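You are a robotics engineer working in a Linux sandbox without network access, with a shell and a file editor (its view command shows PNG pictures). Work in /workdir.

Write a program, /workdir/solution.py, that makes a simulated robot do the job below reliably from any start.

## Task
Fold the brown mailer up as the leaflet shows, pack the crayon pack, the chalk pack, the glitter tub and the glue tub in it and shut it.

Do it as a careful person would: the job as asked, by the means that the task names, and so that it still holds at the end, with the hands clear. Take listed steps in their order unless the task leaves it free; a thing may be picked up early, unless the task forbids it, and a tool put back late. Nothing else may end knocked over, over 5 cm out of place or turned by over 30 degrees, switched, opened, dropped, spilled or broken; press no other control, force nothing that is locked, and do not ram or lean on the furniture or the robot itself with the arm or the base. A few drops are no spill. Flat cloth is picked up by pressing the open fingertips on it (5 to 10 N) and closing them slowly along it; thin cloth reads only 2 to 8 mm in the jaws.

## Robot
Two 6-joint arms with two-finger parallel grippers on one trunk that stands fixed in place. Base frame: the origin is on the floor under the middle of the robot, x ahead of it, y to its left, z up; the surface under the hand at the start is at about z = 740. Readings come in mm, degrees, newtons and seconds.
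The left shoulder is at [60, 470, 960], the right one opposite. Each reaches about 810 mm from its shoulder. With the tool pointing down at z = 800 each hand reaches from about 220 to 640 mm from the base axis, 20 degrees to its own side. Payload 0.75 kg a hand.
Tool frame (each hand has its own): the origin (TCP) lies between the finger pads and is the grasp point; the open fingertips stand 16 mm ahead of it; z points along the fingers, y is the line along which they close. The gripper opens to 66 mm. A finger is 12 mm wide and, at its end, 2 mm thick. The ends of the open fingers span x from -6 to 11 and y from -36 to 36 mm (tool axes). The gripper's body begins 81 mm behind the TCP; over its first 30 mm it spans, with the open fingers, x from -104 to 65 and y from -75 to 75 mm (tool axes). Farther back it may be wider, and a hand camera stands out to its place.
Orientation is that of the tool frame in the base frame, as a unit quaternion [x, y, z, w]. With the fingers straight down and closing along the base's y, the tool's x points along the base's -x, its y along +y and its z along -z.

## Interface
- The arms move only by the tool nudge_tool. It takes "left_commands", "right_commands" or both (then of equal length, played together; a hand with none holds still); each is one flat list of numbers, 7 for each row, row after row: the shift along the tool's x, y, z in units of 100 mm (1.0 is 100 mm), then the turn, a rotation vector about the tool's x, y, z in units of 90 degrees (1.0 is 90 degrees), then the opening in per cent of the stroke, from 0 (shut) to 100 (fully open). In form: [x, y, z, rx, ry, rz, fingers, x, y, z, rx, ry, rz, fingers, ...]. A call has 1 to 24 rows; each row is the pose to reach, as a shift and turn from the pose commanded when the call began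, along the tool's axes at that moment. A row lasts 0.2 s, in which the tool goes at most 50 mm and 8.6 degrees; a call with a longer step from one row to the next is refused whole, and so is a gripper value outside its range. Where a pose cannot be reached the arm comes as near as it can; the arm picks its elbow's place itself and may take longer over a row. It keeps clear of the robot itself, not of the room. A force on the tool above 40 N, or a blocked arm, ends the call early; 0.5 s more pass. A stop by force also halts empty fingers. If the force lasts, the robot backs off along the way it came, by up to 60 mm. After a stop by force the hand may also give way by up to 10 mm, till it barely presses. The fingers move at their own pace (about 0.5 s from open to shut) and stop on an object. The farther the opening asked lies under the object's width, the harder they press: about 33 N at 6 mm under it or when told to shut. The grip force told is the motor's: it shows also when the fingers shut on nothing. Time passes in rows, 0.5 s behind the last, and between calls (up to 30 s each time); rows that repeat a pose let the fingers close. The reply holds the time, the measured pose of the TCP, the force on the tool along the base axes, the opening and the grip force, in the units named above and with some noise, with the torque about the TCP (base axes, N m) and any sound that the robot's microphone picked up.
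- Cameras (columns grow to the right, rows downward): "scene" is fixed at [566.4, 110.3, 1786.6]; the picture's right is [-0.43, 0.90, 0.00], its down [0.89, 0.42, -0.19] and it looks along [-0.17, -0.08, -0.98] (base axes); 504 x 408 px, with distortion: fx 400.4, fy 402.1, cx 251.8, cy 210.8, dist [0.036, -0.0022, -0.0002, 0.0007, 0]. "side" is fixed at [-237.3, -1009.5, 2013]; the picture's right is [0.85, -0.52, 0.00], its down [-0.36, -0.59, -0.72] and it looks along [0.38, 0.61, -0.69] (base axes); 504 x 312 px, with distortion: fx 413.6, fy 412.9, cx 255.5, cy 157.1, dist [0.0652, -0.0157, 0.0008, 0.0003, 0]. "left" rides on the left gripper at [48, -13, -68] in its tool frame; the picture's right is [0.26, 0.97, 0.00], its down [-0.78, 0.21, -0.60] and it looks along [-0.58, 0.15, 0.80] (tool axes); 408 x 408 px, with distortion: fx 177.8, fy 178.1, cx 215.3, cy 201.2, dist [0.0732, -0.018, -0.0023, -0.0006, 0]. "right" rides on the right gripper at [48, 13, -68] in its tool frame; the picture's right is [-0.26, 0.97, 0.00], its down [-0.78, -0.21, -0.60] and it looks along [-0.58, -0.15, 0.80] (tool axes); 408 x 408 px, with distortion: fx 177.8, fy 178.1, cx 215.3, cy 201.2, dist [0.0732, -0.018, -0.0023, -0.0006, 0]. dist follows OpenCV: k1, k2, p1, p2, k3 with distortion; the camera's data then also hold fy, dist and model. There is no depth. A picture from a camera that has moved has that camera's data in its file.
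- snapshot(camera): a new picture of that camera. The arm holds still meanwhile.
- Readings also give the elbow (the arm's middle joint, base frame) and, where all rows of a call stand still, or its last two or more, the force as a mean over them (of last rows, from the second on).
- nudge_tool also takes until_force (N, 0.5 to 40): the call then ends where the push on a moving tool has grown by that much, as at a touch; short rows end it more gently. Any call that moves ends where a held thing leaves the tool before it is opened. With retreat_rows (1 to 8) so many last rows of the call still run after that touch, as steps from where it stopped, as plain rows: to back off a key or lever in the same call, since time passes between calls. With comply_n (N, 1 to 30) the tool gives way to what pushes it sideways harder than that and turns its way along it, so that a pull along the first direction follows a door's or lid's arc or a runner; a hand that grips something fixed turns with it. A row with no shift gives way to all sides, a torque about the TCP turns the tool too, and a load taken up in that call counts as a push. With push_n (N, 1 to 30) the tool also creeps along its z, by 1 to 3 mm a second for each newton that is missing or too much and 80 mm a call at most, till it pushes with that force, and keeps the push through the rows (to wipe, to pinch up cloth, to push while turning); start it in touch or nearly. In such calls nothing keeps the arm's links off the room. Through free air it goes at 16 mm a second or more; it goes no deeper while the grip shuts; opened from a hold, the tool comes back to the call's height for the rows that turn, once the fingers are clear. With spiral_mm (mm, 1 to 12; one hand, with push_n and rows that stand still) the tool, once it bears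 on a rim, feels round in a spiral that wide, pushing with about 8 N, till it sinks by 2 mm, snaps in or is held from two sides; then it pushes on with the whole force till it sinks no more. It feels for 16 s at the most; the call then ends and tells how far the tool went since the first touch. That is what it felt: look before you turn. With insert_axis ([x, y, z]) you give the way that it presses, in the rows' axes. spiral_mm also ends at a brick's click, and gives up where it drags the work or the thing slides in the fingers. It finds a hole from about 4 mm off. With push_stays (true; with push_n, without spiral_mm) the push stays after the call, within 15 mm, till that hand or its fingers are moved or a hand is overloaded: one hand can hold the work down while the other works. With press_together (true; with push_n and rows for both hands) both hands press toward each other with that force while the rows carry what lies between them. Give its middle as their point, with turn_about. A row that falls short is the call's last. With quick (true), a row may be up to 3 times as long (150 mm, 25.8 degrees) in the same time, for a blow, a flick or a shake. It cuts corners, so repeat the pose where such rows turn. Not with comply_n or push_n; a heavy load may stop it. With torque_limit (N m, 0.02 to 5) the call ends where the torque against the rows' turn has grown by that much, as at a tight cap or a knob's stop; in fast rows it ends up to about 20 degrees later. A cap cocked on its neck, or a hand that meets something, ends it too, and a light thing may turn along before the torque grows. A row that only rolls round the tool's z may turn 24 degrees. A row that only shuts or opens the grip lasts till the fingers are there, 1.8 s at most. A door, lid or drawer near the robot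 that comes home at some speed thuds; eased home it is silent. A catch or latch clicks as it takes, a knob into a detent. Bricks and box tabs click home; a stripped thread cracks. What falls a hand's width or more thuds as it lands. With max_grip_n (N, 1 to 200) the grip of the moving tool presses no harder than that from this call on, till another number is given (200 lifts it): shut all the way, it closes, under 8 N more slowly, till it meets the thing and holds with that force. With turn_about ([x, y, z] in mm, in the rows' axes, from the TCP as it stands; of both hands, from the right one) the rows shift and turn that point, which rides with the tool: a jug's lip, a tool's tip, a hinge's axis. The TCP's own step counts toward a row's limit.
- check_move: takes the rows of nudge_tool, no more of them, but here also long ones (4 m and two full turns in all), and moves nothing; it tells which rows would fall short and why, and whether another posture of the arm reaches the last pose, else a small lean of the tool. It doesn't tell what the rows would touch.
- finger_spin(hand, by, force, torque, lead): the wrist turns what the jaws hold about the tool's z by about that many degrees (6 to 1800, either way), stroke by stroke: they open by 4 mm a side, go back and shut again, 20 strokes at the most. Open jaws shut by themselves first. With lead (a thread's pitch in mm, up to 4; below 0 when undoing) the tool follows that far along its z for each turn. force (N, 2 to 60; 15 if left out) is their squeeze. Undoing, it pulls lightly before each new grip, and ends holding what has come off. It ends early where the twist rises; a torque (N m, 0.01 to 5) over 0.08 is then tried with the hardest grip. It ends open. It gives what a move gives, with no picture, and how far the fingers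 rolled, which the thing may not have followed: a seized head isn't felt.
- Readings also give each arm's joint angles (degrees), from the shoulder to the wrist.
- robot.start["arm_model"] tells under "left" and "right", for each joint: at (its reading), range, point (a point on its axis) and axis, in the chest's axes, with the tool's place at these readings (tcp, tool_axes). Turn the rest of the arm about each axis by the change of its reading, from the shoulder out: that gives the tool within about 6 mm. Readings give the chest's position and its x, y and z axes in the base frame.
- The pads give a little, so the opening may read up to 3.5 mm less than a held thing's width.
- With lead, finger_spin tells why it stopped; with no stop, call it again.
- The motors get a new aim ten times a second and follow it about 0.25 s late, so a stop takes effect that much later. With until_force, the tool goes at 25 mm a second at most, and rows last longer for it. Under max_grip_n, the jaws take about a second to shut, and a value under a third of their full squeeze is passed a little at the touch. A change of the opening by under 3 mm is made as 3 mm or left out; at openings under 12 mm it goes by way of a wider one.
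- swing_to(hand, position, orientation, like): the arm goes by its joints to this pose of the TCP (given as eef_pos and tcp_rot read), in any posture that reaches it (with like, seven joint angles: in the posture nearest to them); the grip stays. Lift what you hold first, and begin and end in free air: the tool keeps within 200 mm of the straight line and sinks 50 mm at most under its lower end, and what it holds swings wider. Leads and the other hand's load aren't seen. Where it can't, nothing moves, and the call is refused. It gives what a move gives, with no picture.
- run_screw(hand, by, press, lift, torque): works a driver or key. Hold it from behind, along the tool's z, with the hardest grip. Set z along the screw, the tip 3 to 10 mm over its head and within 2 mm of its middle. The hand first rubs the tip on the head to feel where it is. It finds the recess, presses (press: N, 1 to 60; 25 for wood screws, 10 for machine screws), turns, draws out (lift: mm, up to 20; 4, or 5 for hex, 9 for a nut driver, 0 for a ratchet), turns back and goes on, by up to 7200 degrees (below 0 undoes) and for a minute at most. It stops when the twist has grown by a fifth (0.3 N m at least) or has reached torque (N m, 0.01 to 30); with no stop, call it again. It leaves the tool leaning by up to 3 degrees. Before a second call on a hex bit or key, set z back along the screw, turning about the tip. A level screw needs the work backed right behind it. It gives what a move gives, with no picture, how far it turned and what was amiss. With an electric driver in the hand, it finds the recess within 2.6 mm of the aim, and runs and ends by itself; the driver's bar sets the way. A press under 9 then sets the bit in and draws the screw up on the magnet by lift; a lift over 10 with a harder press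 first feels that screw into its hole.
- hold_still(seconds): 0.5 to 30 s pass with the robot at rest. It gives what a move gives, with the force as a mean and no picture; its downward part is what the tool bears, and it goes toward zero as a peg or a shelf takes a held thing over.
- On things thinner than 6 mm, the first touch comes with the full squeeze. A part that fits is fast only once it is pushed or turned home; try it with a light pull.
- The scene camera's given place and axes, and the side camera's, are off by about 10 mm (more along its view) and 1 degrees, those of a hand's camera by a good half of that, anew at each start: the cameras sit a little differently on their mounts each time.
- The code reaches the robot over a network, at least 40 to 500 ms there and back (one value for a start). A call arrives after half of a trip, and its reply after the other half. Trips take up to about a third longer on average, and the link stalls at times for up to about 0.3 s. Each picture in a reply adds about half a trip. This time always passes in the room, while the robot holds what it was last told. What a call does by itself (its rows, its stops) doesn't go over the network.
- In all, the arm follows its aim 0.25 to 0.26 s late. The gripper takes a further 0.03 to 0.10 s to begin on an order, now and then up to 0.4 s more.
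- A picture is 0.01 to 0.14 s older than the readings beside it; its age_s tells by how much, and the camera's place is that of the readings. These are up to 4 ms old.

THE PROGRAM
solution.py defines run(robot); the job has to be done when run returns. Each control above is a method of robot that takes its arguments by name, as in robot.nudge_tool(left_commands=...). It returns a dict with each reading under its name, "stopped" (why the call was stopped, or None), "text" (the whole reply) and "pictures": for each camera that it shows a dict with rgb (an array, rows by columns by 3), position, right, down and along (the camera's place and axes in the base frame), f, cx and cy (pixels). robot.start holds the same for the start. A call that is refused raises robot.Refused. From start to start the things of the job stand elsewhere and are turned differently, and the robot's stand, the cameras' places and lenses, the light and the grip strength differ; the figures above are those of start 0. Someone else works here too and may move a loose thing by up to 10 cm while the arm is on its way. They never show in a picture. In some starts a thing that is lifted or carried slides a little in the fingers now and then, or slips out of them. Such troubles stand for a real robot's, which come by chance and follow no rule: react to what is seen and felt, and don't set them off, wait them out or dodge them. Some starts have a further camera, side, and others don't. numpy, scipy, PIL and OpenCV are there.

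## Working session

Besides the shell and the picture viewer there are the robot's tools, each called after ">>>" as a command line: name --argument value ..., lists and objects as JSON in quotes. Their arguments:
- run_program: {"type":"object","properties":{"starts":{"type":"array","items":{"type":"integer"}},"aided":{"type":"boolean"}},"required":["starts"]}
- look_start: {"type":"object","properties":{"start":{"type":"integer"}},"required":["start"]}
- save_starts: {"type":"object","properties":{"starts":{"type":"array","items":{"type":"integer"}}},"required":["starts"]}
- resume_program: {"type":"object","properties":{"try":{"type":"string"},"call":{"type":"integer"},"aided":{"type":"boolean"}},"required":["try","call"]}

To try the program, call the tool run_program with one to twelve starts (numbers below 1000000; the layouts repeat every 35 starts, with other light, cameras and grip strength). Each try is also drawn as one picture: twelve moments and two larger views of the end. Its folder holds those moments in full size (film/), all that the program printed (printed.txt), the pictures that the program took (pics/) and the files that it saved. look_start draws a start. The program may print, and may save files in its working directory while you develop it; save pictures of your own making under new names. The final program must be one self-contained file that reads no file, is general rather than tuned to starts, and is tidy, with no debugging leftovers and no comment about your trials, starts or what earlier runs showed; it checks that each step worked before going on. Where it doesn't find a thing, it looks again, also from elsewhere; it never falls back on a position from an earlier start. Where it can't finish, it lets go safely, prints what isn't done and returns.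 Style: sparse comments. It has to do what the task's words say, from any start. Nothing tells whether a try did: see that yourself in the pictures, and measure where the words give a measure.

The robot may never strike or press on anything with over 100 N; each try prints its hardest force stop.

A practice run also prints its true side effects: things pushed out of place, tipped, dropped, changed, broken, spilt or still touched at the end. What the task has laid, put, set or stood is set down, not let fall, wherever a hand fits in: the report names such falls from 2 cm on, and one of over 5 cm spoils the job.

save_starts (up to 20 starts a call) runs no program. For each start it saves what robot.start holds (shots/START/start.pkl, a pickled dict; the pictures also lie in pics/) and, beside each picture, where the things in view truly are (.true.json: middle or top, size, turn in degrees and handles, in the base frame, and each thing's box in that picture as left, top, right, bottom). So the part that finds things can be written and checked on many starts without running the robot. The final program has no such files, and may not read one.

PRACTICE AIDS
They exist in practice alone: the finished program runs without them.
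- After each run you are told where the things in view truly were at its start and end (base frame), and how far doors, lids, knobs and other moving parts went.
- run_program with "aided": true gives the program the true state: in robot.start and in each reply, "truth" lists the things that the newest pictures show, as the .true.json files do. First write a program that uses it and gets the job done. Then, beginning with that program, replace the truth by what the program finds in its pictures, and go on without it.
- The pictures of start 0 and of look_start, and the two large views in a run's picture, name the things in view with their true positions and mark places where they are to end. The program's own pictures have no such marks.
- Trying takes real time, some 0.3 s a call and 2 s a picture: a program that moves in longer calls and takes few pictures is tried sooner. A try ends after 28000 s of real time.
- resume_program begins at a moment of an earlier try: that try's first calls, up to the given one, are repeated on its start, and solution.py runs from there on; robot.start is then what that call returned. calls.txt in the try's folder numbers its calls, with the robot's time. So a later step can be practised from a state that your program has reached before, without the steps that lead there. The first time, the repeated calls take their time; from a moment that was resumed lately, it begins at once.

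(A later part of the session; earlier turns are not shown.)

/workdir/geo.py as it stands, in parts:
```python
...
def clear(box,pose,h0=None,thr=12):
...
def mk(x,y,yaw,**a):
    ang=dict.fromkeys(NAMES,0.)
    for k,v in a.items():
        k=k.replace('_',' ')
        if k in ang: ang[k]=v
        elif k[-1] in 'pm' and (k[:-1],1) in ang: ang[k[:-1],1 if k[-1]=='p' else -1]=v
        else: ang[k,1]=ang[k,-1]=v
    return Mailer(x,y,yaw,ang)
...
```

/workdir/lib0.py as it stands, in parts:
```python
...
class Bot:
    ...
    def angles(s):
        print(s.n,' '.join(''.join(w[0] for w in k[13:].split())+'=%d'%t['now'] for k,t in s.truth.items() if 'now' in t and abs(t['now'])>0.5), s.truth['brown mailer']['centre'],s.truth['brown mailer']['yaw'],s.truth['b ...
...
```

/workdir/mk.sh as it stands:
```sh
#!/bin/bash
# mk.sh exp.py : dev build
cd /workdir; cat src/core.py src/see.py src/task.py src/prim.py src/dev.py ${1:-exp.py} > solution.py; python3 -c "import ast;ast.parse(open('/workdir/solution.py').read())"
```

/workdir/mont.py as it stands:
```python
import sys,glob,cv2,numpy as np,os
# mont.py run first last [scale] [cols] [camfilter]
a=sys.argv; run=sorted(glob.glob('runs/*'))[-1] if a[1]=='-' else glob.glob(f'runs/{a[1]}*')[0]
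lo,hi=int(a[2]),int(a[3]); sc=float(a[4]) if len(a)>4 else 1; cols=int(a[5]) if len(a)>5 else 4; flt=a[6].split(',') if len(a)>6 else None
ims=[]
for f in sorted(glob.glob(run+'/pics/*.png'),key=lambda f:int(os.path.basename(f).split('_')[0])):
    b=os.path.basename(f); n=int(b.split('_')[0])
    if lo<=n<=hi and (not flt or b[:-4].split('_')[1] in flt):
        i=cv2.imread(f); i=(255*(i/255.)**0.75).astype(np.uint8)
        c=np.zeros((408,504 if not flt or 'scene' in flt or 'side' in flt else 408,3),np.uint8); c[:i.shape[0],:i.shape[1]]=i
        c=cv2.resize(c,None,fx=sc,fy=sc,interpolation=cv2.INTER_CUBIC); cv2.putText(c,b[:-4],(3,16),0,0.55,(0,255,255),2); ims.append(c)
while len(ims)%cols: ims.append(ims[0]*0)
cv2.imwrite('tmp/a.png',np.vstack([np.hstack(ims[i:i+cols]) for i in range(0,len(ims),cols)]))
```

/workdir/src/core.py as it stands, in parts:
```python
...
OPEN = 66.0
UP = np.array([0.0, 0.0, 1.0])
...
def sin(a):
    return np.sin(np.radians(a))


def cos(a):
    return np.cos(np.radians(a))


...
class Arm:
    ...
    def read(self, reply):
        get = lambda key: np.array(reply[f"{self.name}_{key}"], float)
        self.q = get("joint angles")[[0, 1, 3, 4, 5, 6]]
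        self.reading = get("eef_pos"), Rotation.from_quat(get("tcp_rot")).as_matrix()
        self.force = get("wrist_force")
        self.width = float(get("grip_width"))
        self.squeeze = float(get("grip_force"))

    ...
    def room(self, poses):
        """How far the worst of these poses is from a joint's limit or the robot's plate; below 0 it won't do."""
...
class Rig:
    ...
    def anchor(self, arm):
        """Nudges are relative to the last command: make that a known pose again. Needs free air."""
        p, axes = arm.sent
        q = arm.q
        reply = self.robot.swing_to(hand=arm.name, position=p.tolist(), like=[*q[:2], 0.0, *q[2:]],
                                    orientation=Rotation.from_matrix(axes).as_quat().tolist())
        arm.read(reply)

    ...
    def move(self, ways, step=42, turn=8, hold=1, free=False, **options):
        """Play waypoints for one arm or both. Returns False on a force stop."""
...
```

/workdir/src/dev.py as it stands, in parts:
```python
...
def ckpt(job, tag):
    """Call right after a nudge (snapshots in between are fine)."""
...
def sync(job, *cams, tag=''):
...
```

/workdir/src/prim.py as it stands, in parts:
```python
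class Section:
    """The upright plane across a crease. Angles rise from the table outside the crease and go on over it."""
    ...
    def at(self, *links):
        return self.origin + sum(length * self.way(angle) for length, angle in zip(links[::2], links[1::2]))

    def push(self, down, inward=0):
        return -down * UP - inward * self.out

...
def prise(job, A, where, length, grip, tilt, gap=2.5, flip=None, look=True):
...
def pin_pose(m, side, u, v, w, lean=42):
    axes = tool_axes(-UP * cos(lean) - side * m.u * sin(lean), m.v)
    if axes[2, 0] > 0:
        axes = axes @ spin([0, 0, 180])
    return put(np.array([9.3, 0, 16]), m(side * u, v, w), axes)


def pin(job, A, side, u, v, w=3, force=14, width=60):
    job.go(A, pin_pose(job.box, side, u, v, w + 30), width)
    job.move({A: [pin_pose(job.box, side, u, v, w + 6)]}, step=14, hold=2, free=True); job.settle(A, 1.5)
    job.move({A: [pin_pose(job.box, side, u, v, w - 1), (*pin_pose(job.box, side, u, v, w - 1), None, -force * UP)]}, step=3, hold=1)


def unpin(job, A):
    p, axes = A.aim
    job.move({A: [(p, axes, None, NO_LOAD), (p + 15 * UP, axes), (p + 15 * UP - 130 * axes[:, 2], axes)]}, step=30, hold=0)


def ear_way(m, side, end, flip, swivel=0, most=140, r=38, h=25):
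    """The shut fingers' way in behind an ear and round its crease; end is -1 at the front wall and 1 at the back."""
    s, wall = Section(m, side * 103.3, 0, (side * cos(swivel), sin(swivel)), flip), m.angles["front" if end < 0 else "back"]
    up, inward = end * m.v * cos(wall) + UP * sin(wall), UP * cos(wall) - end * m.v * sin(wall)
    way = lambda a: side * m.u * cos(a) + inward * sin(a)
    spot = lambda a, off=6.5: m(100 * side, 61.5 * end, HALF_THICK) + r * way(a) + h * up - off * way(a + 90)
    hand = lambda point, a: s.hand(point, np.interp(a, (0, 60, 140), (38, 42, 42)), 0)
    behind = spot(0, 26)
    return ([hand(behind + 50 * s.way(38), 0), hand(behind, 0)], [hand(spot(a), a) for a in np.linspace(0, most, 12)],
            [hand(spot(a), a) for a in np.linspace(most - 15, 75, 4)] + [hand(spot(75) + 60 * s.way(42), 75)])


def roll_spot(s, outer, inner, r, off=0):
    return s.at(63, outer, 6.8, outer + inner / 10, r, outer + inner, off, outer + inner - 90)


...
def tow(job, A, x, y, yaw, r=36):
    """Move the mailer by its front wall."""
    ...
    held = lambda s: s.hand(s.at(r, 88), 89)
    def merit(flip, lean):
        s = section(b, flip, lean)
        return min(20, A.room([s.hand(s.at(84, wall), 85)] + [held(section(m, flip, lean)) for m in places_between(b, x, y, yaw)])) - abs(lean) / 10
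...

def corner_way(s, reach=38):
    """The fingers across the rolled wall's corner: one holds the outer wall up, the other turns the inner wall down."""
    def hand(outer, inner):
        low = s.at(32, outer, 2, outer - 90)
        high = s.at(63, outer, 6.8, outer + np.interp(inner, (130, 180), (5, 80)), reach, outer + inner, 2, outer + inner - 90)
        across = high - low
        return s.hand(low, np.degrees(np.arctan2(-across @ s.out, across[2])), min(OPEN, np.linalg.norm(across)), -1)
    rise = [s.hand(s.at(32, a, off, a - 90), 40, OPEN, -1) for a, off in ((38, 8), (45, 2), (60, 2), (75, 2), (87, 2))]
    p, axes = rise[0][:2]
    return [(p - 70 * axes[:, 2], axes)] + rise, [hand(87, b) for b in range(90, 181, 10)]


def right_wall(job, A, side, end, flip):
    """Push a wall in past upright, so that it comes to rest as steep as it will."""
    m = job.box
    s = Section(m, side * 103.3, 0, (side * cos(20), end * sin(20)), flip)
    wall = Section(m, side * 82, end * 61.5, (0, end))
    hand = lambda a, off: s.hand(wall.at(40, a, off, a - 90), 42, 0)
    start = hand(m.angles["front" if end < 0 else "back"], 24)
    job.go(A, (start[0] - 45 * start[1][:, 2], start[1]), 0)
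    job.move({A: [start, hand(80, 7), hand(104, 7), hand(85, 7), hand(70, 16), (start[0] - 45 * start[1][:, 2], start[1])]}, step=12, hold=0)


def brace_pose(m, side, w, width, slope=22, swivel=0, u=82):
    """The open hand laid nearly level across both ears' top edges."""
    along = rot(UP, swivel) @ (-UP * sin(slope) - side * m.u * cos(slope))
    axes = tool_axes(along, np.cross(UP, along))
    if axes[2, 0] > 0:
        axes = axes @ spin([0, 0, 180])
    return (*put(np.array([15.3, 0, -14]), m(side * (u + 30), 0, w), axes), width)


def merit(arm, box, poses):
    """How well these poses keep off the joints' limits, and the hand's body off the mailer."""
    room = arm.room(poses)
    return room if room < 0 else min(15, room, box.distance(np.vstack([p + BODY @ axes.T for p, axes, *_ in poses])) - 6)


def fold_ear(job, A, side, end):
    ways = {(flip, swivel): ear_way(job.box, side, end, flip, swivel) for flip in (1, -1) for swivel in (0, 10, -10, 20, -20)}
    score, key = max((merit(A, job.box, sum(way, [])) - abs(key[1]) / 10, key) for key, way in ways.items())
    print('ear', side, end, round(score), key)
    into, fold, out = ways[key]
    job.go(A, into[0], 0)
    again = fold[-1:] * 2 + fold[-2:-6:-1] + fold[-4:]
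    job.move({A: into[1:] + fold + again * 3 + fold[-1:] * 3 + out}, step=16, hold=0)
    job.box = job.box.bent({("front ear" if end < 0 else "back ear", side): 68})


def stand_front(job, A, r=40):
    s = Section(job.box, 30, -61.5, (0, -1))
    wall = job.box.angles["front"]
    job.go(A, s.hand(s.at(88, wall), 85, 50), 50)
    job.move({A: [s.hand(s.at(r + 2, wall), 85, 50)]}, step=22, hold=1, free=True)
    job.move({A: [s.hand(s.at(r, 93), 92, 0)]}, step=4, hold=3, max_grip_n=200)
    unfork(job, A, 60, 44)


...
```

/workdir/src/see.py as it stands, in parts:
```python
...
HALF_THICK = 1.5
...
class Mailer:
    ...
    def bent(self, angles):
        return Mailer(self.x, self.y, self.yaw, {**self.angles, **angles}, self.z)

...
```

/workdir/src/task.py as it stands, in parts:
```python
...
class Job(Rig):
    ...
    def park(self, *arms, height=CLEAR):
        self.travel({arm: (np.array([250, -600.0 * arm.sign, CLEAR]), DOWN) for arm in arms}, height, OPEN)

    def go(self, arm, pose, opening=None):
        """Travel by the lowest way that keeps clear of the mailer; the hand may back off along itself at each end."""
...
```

>>> resume_program --try "053_start27" --call 196 --aided true

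```text
start 27: the program ran to its end; ended at 551 s after 80 calls; force stops 0; side effects: kit box left back ear is still touched; kit box right side is still touched; kit box right roll is still touched; kit box left dust is still touched; kit box right inner is still touched; picture: runs/054_start27/film.png
truly, at the start (base frame, mm): brown mailer middle [369.0, 146.0, 741.0], turned -89.0 degrees; crayon pack middle [561.0, -310.0, 753.0], turned -171.0 degrees; brown mailer inside top [373.0, 146.0, 743.0], turned -89.0 degrees; chalk pack middle [481.0, -317.0, 753.0], turned -176.0 degrees; glitter tub middle [551.0, -210.0, 756.0], turned -174.0 degrees; glue tub middle [472.0, -218.0, 756.0], turned -174.0 degrees; brown mailer right outer wall middle [371.0, 11.0, 741.0], turned to 0.0 degrees (shut 90.0, open 0.0); brown mailer right wall top middle [372.0, -23.0, 741.0], turned to 0.0 degrees (shut 90.0, open 0.0); brown mailer right front ear middle [280.0, 17.0, 741.0], turned to -0.0 degrees (shut 90.0, open 0.0); brown mailer right inner wall middle [373.0, -58.0, 741.0], turned to 0.0 degrees (shut 90.0, open 0.0); brown mailer right back ear middle [463.0, 21.0, 741.0], turned to 0.0 degrees (shut 90.0, open 0.0); brown mailer front wall middle [276.0, 145.0, 741.0], turned to 0.0 degrees (shut 90.0, open 0.0); brown mailer back wall middle [462.0, 148.0, 741.0], turned to -0.0 degrees (shut 90.0, open 0.0); brown mailer right lid wing middle [556.0, 34.0, 741.0], turned to 0.0 degrees (shut 90.0, open 0.0); brown mailer lid middle [553.0, 150.0, 741.0], turned to -0.0 degrees (shut 90.0, open 0.0); brown mailer left outer wall middle [366.0, 281.0, 741.0], turned to 0.0 degrees (shut 90.0, open 0.0)
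truly, at the end (base frame, mm): brown mailer middle [401.0, 221.0, 782.0], turned 87.0 degrees; crayon pack middle [561.0, -310.0, 753.0], turned -171.0 degrees; brown mailer inside top [396.0, 221.0, 783.0], turned 87.0 degrees; chalk pack middle [481.0, -317.0, 753.0], turned -176.0 degrees; glitter tub middle [551.0, -210.0, 756.0], turned -174.0 degrees; glue tub middle [472.0, -218.0, 756.0], turned -174.0 degrees; brown mailer right front ear middle [443.0, 308.0, 842.0], turned to 90.2 degrees (shut 90.0, open 0.0); brown mailer right outer wall middle [402.0, 316.0, 834.0], turned to 90.4 degrees (shut 90.0, open 0.0); brown mailer left back ear middle [327.0, 96.0, 777.0], turned to -4.1 degrees (shut 90.0, open 0.0); brown mailer right inner wall middle [396.0, 277.0, 866.0], turned to 84.1 degrees (shut 90.0, open 0.0); brown mailer right wall top middle [398.0, 308.0, 868.0], turned to 2.1 degrees (shut 90.0, open 0.0); brown mailer left lid wing middle [324.0, 88.0, 871.0], turned to 6.5 degrees (shut 90.0, open 0.0); brown mailer right back ear middle [369.0, 316.0, 828.0], turned to 90.0 degrees (shut 90.0, open 0.0); brown mailer left outer wall middle [393.0, 89.0, 754.0], turned to 2.1 degrees (shut 90.0, open 0.0); brown mailer front wall middle [465.0, 210.0, 819.0], turned to 75.9 degrees (shut 90.0, open 0.0); brown mailer left wall top middle [391.0, 55.0, 748.0], turned to 2.5 degrees (shut 90.0, open 0.0)
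truly, parts that move: brown mailer right outer wall turns from 90 (shut) to 0 (open) degrees: 0 at the start, -0.1 to 90.4 on the way, 90.4 at the end; brown mailer right wall top turns from 90 (shut) to 0 (open) degrees: 0 at the start, -4.7 to 9.9 on the way, 2.1 at the end; brown mailer right front ear turns from 90 (shut) to 0 (open) degrees: -0 at the start, -5.1 to 124.2 on the way, 90.2 at the end; brown mailer right inner wall turns from 90 (shut) to 0 (open) degrees: 0 at the start, 0 to 141.5 on the way, 84.1 at the end; brown mailer right back ear turns from 90 (shut) to 0 (open) degrees: 0 at the start, -1.2 to 118.1 on the way, 90 at the end; brown mailer front wall turns from 90 (shut) to 0 (open) degrees: 0 at the start, 0 to 139.9 on the way, 75.9 at the end; brown mailer back wall turns from 90 (shut) to 0 (open) degrees: -0 at the start, -0.2 to 92.3 on the way, 80.9 at the end; brown mailer right lid wing turns from 90 (shut) to 0 (open) degrees: 0 at the start, 0 to 0.7 on the way, 0.6 at the end
resumed B prised gap 0.7
ear 1 -1 14 (-1, 0)
203 set rfe=74 riw=16 rbe=-1 liw=16 lfe=-1 lbe=-1 | [384.0, 212.0, 742.0] 84.0 0
ear 1 1 6 (1, -10)
210 set riw=16 rbe=70 rlw=1 liw=16 lfe=-1 lbe=-1 | [384.0, 212.0, 741.0] 84.0 0
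press 15.0 (-1, 0)
228  row=83 rwt=1 rfe=87 riw=61 rbe=85 liw=16 lfe=-1 lbe=-1 | [384.0, 212.0, 742.0] 84.0 0
232 raised row=40 rwt=1 rfe=74 riw=78 rbe=70 liw=16 lfe=-1 lbe=-1 | [384.0, 212.0, 741.0] 84.0 0
CKPT raised call 233 t 497
239 stood row=35 rfe=74 riw=78 fw=81 liw=16 lfe=-1 lbe=-1 | [384.0, 212.0, 741.0] 84.0 0
244  r tip [-115.4   54.8   55. ] err [ 0.5 -6.6  5. ] f [-8.4  2.3  6.2] w 2.5
247 held rfe=74 fw=80 bw=80 l=4 low=2 liw=16 lfe=-1 lbe=-7 | [390.0, 221.0, 745.0] 91.0 2
CKPT held call 248 t 520
30.909238785913026 3.8758179960390073
251 0 l tip [ 78.6 -27.6  81.4] err [13.8 -5.2 -2.6] f [ 6.6 -9.4 -9.1] w 66.1
253  row=46 rfe=76 riw=78 rbe=81 low=2 liw=16 lbe=-6 | [391.0, 220.0, 747.0] 90.0 3
254 13 l tip [ 80.3 -27.8  67.7] err [13.5 -5.5 -2.6] f [ 6.8 -7.1 -3.5] w 57.1
256  row=41 rwt=-5 rfe=74 riw=95 rbe=81 low=2 liw=16 lbe=-6 | [391.0, 219.0, 748.0] 90.0 3
257 15 l tip [ 73.  -27.8  60.1] err [ 7.2 -5.4 -0.1] f [ 3.9 -1.4 -0.9] w 56.3
259  row=49 rwt=-4 rfe=76 riw=96 rbe=83 low=2 liw=16 lbe=-6 | [390.0, 219.0, 746.0] 90.0 2
260 15 l tip [ 66.2 -26.   50.6] err [ 0.3 -3.6  1.3] f [1.4 2.8 0.3] w 56.3
262  row=58 rfe=78 riw=96 rbe=85 fw=75 low=2 lbe=-6 | [390.0, 219.0, 745.0] 90.0 2
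263 14 l tip [ 67.5 -23.7  35. ] err [-0.3 -1.4 -1.6] f [2.9 6.3 2. ] w 56.2
265  row=65 rwt=3 rfe=81 riw=103 rbe=86 fw=75 low=2 lbe=-7 | [388.0, 220.0, 746.0] 90.0 2
266 16 l tip [ 77.6 -21.4  17.4] err [ 0.2  0.5 -2.5] f [4.1 5.3 2. ] w 52.7
268  row=82 rwt=4 rfe=87 riw=103 rbe=88 fw=76 low=2 lbe=-7 | [387.0, 221.0, 746.0] 90.0 2
CKPT pinched call 269 t 545
270 32 l tip [101.2 -21.8  28.8] err [-0.   0.1 -2.5] f [6.2 9.  2.7] w 52.6
272  row=82 rwt=4 rfe=87 riw=103 rbe=88 fw=76 low=2 lbe=-7 | [387.0, 220.0, 746.0] 90.0 2
275 set row=90 rwt=2 rfe=90 riw=84 rbe=90 fw=76 low=2 lwt=3 lbe=-4 llw=6 | [400.0, 221.0, 781.0] 87.0 14
CKPT rolled call 276 t 551
```

```bash
cd /workdir && ls runs/054_start27/pics/*.png | xargs -n1 basename | tr '\n' ' '; python3 mont.py 054 300 330 0.8 4 left,right
```

```text
242_left.png 243_scene.png 249_left.png 250_scene.png 268_left.png 269_scene.png 272_left.png 273_scene.png 279_left.png 280_scene.png 286_right.png 287_left.png 288_scene.png 293_left.png 294_right.png 296_left.png 297_right.png 299_left.png 300_right.png 302_left.png 303_right.png 305_left.png 306_right.png 308_left.png 309_right.png 313_left.png 314_right.png 316_left.png 317_scene.png 
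```

View /workdir/tmp/a.png

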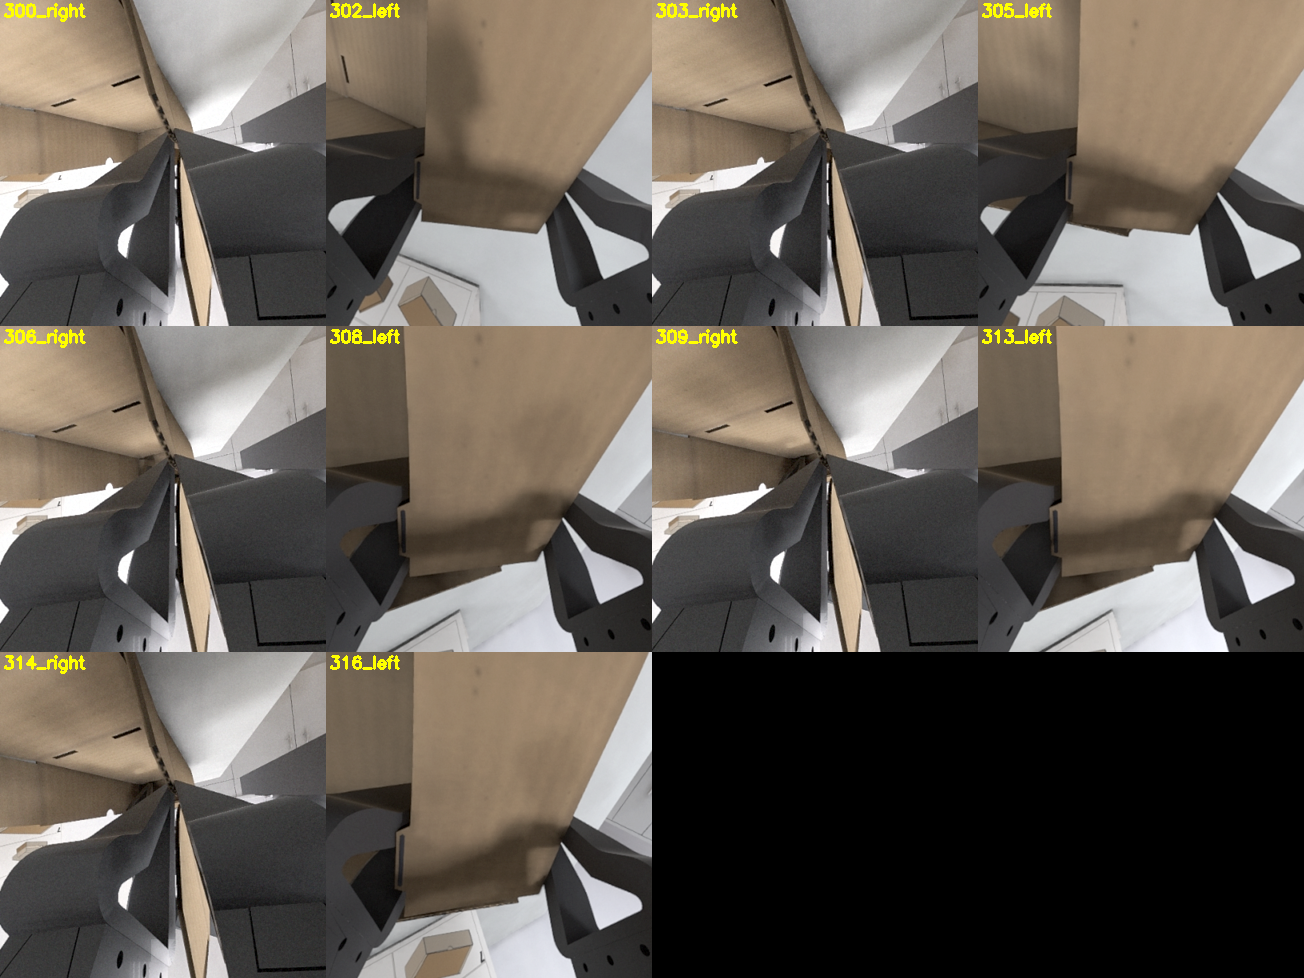

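```bash
cd /workdir && cp exp.py old/exp_054.py
python3 - <<'E'
s=open('src/prim.py').read()
i=s.index('def ear_way'); j=s.index('def roll_spot')
s=s[:i]+'''def ear_way(m, side, end, flip, swivel, most, r=38, h=25):
    """The shut fingers' way in behind an ear and round its crease; end is -1 at the front wall and 1 at the back."""
    s, sense = Section(m, side * 103.3, 0, (side * cos(swivel), sin(swivel)), flip), np.sign(most)
    wall, now = m.angles["front" if end < 0 else "back"], m.angles["front ear" if end < 0 else "back ear", side]
    wall = max(wall, 80) if most < 0 else wall
    up, inward = end * m.v * cos(wall) + UP * sin(wall), UP * cos(wall) - end * m.v * sin(wall)
    way = lambda a: side * m.u * cos(a) + inward * sin(a)
    spot = lambda a, off=6.5: m(100 * side, 61.5 * end, HALF_THICK) + r * way(a) + h * up - sense * off * way(a + 90)
    hand = lambda point, a, push=0: s.hand(point, np.interp(abs(a), (0, 60), (38, 42)), 0, 0, sense * push * way(a + 90))
    behind = spot(0, 26 + 55 * sin(max(0, -now)))
    return ([hand(behind + 50 * s.way(38), 0), hand(behind, 0)], [hand(spot(a), a, 1.5) for a in np.linspace(0, most, 12)],
            [hand(spot(a), a) for a in np.linspace(most - 15 * sense, 72 * sense, 4)] + [hand(spot(72 * sense) + 60 * s.way(42), 72)])


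'''+s[j:]
i=s.index('def fold_ear'); j=s.index('def stand_front')
s=s[:i]+'''def fold_ear(job, A, side, end, most=140, repeats=0):
    ways = {(flip, swivel): ear_way(job.box, side, end, flip, swivel, most) for flip in (1, -1) for swivel in (0, 10, -10, 20, -20, 30, -30)}
    score, key = max((merit(A, job.box, sum(way, [])) - abs(key[1]) / 10, key) for key, way in ways.items())
    print('ear', side, end, round(score), key)
    into, fold, out = ways[key]
    job.go(A, into[0], 0)
    again = fold[-1:] * 2 + fold[-2:-6:-1] + fold[-4:]
    job.move({A: into[1:] + fold + again * repeats + fold[-1:] * 3 + out}, step=16, hold=0)
    job.box = job.box.bent({("front ear" if end < 0 else "back ear", side): 68 * np.sign(most)})


'''+s[j:]
i=s.index('def corner_way'); j=s.index('def right_wall')
s=s[:i]+'''def corner_way(s, reach=25, r=42):
    """The fingers across the rolled wall's corner: one holds the outer wall up, the other turns the inner wall down."""
    def hand(outer, inner):
        low = s.at(r, outer, 2, outer - 90)
        high = s.at(63, outer, 6.8, outer + np.interp(inner, (130, 180), (5, 80)), reach, outer + inner, 2, outer + inner - 90)
        across = high - low
        return s.hand(low, np.degrees(np.arctan2(-across @ s.out, across[2])), min(OPEN, np.linalg.norm(across)), -1, s.push(0, 2))
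    rise = [s.hand(s.at(r + 6, a, off, a - 90), 40, OPEN, -1, s.push(0, max(0, a - 45) / 20)) for a, off in ((36, 10), (45, 2), (60, 2), (75, 2), (89, 2))]
    p, axes = rise[0][:2]
    return [(p - 70 * axes[:, 2], axes)] + rise, [hand(89, b) for b in range(90, 181, 10)]


'''+s[s.index('def brace_pose'):]
s=s[:s.index('def brace_pose')]+s[s.index('def merit'):]
open('src/prim.py','w').write(s)
E
cat > exp.py <<'E'
def experiment(job, tag):
    L, R = job.arms
    job.anchor(L)
    if tag == 'back up':
        job.anchor(R)
        tow(job, L, 410, 222, -88); sync(job, 'left', 'scene', tag='towed')
        pin(job, R, 1, 170, 0)
        for end in (-1, 1):
            fold_ear(job, L, -1, end, -130); sync(job, 'left', 'scene', tag='set')
        unpin(job, R); job.park(R, height=0)
        sync(job, 'left', 'scene', tag='free'); ckpt(job, 'propped')
        tow(job, L, 392, 215, 87)
        sync(job, 'left', 'scene', tag='turned'); ckpt(job, 'turned')
        pin(job, R, -1, 140, 0); sync(job, 'right', 'left', 'scene', tag='pinned')
        prise(job, L, (173.1, 0, (1, 0)), 59.2, 11, 42, flip=-1)
        sync(job, 'left', 'scene', tag='prised'); ckpt(job, 'B prised')
E
./mk.sh; cat > tmp/g3.py <<'E'
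exec(open('/workdir/geo.py').read())
def best(b,side,end,most):
    ways={(f,sw):ear_way(b,side,end,f,sw,most) for f in (1,-1) for sw in (0,10,-10,20,-20,30,-30)}
    sc,k=max((merit(L,b,sum(w,[]))-abs(k[1])/10,k) for k,w in ways.items())
    return round(sc),k,round(L.room(sum(ways[k],[]))),clear(b,ways[k][1][-1],h0=20)
b=mk(410,222,-88,front=80,back=66,innerm=16,lid=6,tuck=15)
print([best(b,-1,e,-130) for e in (-1,1)])
b=mk(392,215,87,front=84,back=84,innerm=16,innerp=16,lid=6,tuck=15,front_earm=-60,back_earm=-60)
print([best(b,1,e,140) for e in (-1,1)], clear(b,pin_pose(b,-1,140,0,3)), R.room([pin_pose(b,-1,140,0,3)]))
s=Section(b,173.1,0,(1,0),-1); ps=[s.hand(s.at(-4,0,1.5,90),88+t,w,1) for t,w in ((0,66),(42,60))]; print(L.room(ps),clear(b,ps[0]),'|',clear(b,ps[1]))
for v,lean in ((-10,0),(-22,8),(-22,16),(-30,0)):
    s=Section(b,103.3,v,(1,0),-1,lean); rise,shut=corner_way(s); print(v,lean,L.room(rise+shut),[clear(b,h) for h in (rise[1],rise[-1],shut[4],shut[-1])])
b=mk(410,130,-88,front=84,back=84,innerm=16,lid=6,tuck=15,front_earm=-60,back_earm=-60,outerp=90,topp=90,innerp=90,front_earp=90,back_earp=90)
print([best(b,-1,e,140) for e in (-1,1)])
E
python3 tmp/g3.py
```

```text
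Traceback (most recent call last):
  File "<string>", line 1, in <module>
    import ast;ast.parse(open('/workdir/solution.py').read())
               ~~~~~~~~~^^^^^^^^^^^^^^^^^^^^^^^^^^^^^^^^^^^^^
IndentationError: unindent does not match any outer indentation level
Traceback (most recent call last):
  File "/workdir/tmp/g3.py", line 1, in <module>
    exec(open('/workdir/geo.py').read())
    ~~~~^^^^^^^^^^^^^^^^^^^^^^^^^^^^^^^^
  File "<string>", line 3, in <module>
  File "<string>", line 1029
    room, flip, lean = max((merit(flip, lean), flip, lean) for flip in (1, -1) for lean in (0, 15, -15, 30, -30))
                                                                                                                 ^
IndentationError: unindent does not match any outer indentation level
```

```bash
cd /workdir && python3 - <<'E'
s=open('src/prim.py').read()
i=s.index('def merit(flip, lean)'); i2=s.index('def merit(flip, lean)', i+10)
print(s.count('def merit(flip, lean)'), s.count('def merit(arm'), s.count('def brace_pose'))
head=s[:i2]          # up to the duplicated tail
tail=s[s.rindex('def merit(arm'):]
open('src/prim.py','w').write(head+tail)
E
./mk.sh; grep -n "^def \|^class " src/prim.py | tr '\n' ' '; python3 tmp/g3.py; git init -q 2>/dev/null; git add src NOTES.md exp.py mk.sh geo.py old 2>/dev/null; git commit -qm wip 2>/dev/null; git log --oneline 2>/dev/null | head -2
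```

```text
2 1 1
3:class Section: 26:def slot_pose(m, s, lean, w): 33:def carry(job, A, x, y, yaw): 48:def prise(job, A, where, length, grip, tilt, gap=2.5, flip=None, look=True): 73:def clasp(job, A, s, grip=20, down=12): 83:def scoop(job, A, s, angle, length): 93:def swing(s, r, a0, a1, stiffness): 101:def kept_clear(m): 108:def haul(job, A, x, y, yaw, lift=2): 118:def fork(job, A, s, angle, r, top=62, width=36): 124:def unfork(job, A, back=75, width=30): 129:def pin_pose(m, side, u, v, w, lean=42): 136:def pin(job, A, side, u, v, w=3, force=14, width=60): 142:def unpin(job, A): 147:def ear_way(m, side, end, flip, swivel, most, r=38, h=25): 161:def roll_spot(s, outer, inner, r, off=0): 165:def raise_way(s, r): 171:def lid_way(box, r, flip): 180:def places_between(b, x, y, yaw): 185:def tow(job, A, x, y, yaw, r=36): 203:def press_way(s, r, start, end, tilts): 212:def press(job, A, where, r, start, end, tilts, flips=(1, -1), leans=(0, 20, -20, 35, -35)): 220:def corner_way(s, reach=25, r=42): 232:def merit(arm, box, poses): 238:def fold_ear(job, A, side, end, most=140, repeats=0): 249:def stand_front(job, A, r=40): 258:def hold_back(job, A, side, r=45): [(14, (-1, -10), 25, ''), (-7, (1, 0), 25, 'rail/lid 8, rail/wing- 0, body/wing- 10, f+/back 0, f+/back ear- 0, f+/wing- 0, f-/back ear- 0')]
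[(12, (-1, 0), 23, 'f+/front ear+ 1'), (0, (1, -20), 34, 'rail/wing+ 7')]  14.881721282427435
27.999421283273726  | cam/lid 10, cam/back ear+ 10, cam/wing+ 2
-10 0 35.146296808992204 ['', 'cam/wing+ 12', 'cam/wing+ 12', 'cam/lid 12, cam/wing+ 12']
-22 8 32.021387817384294 ['', '', '', '']
-22 16 28.116560374142693 ['', '', '', '']
-30 0 34.57589727173597 ['', '', '', '']
[(-1, (-1, 0), 13, 'd405/wing- 0'), (0, (-1, -20), 25, 'rail/wing- 7')]
```

```bash
cd /workdir && ls && cat mk.sh && wc -l src/*.py exp.py
```

```text
dq.py
exp.py
geo.py
lay.py
lay2.py
lib0.py
mk.sh
mont.py
old
ov.py
pics
rect.py
runs
shots
solution.py
src
start0
t1.py
t2.py
tmp
view.py
#!/bin/bash
# mk.sh exp.py : dev build
cd /workdir; cat src/core.py src/see.py src/task.py src/prim.py src/dev.py ${1:-exp.py} > solution.py; python3 -c "import ast;ast.parse(open('/workdir/solution.py').read())"
  346 src/core.py
  125 src/dev.py
  265 src/prim.py
  351 src/see.py
   97 src/task.py
   16 exp.py
 1200 total
```

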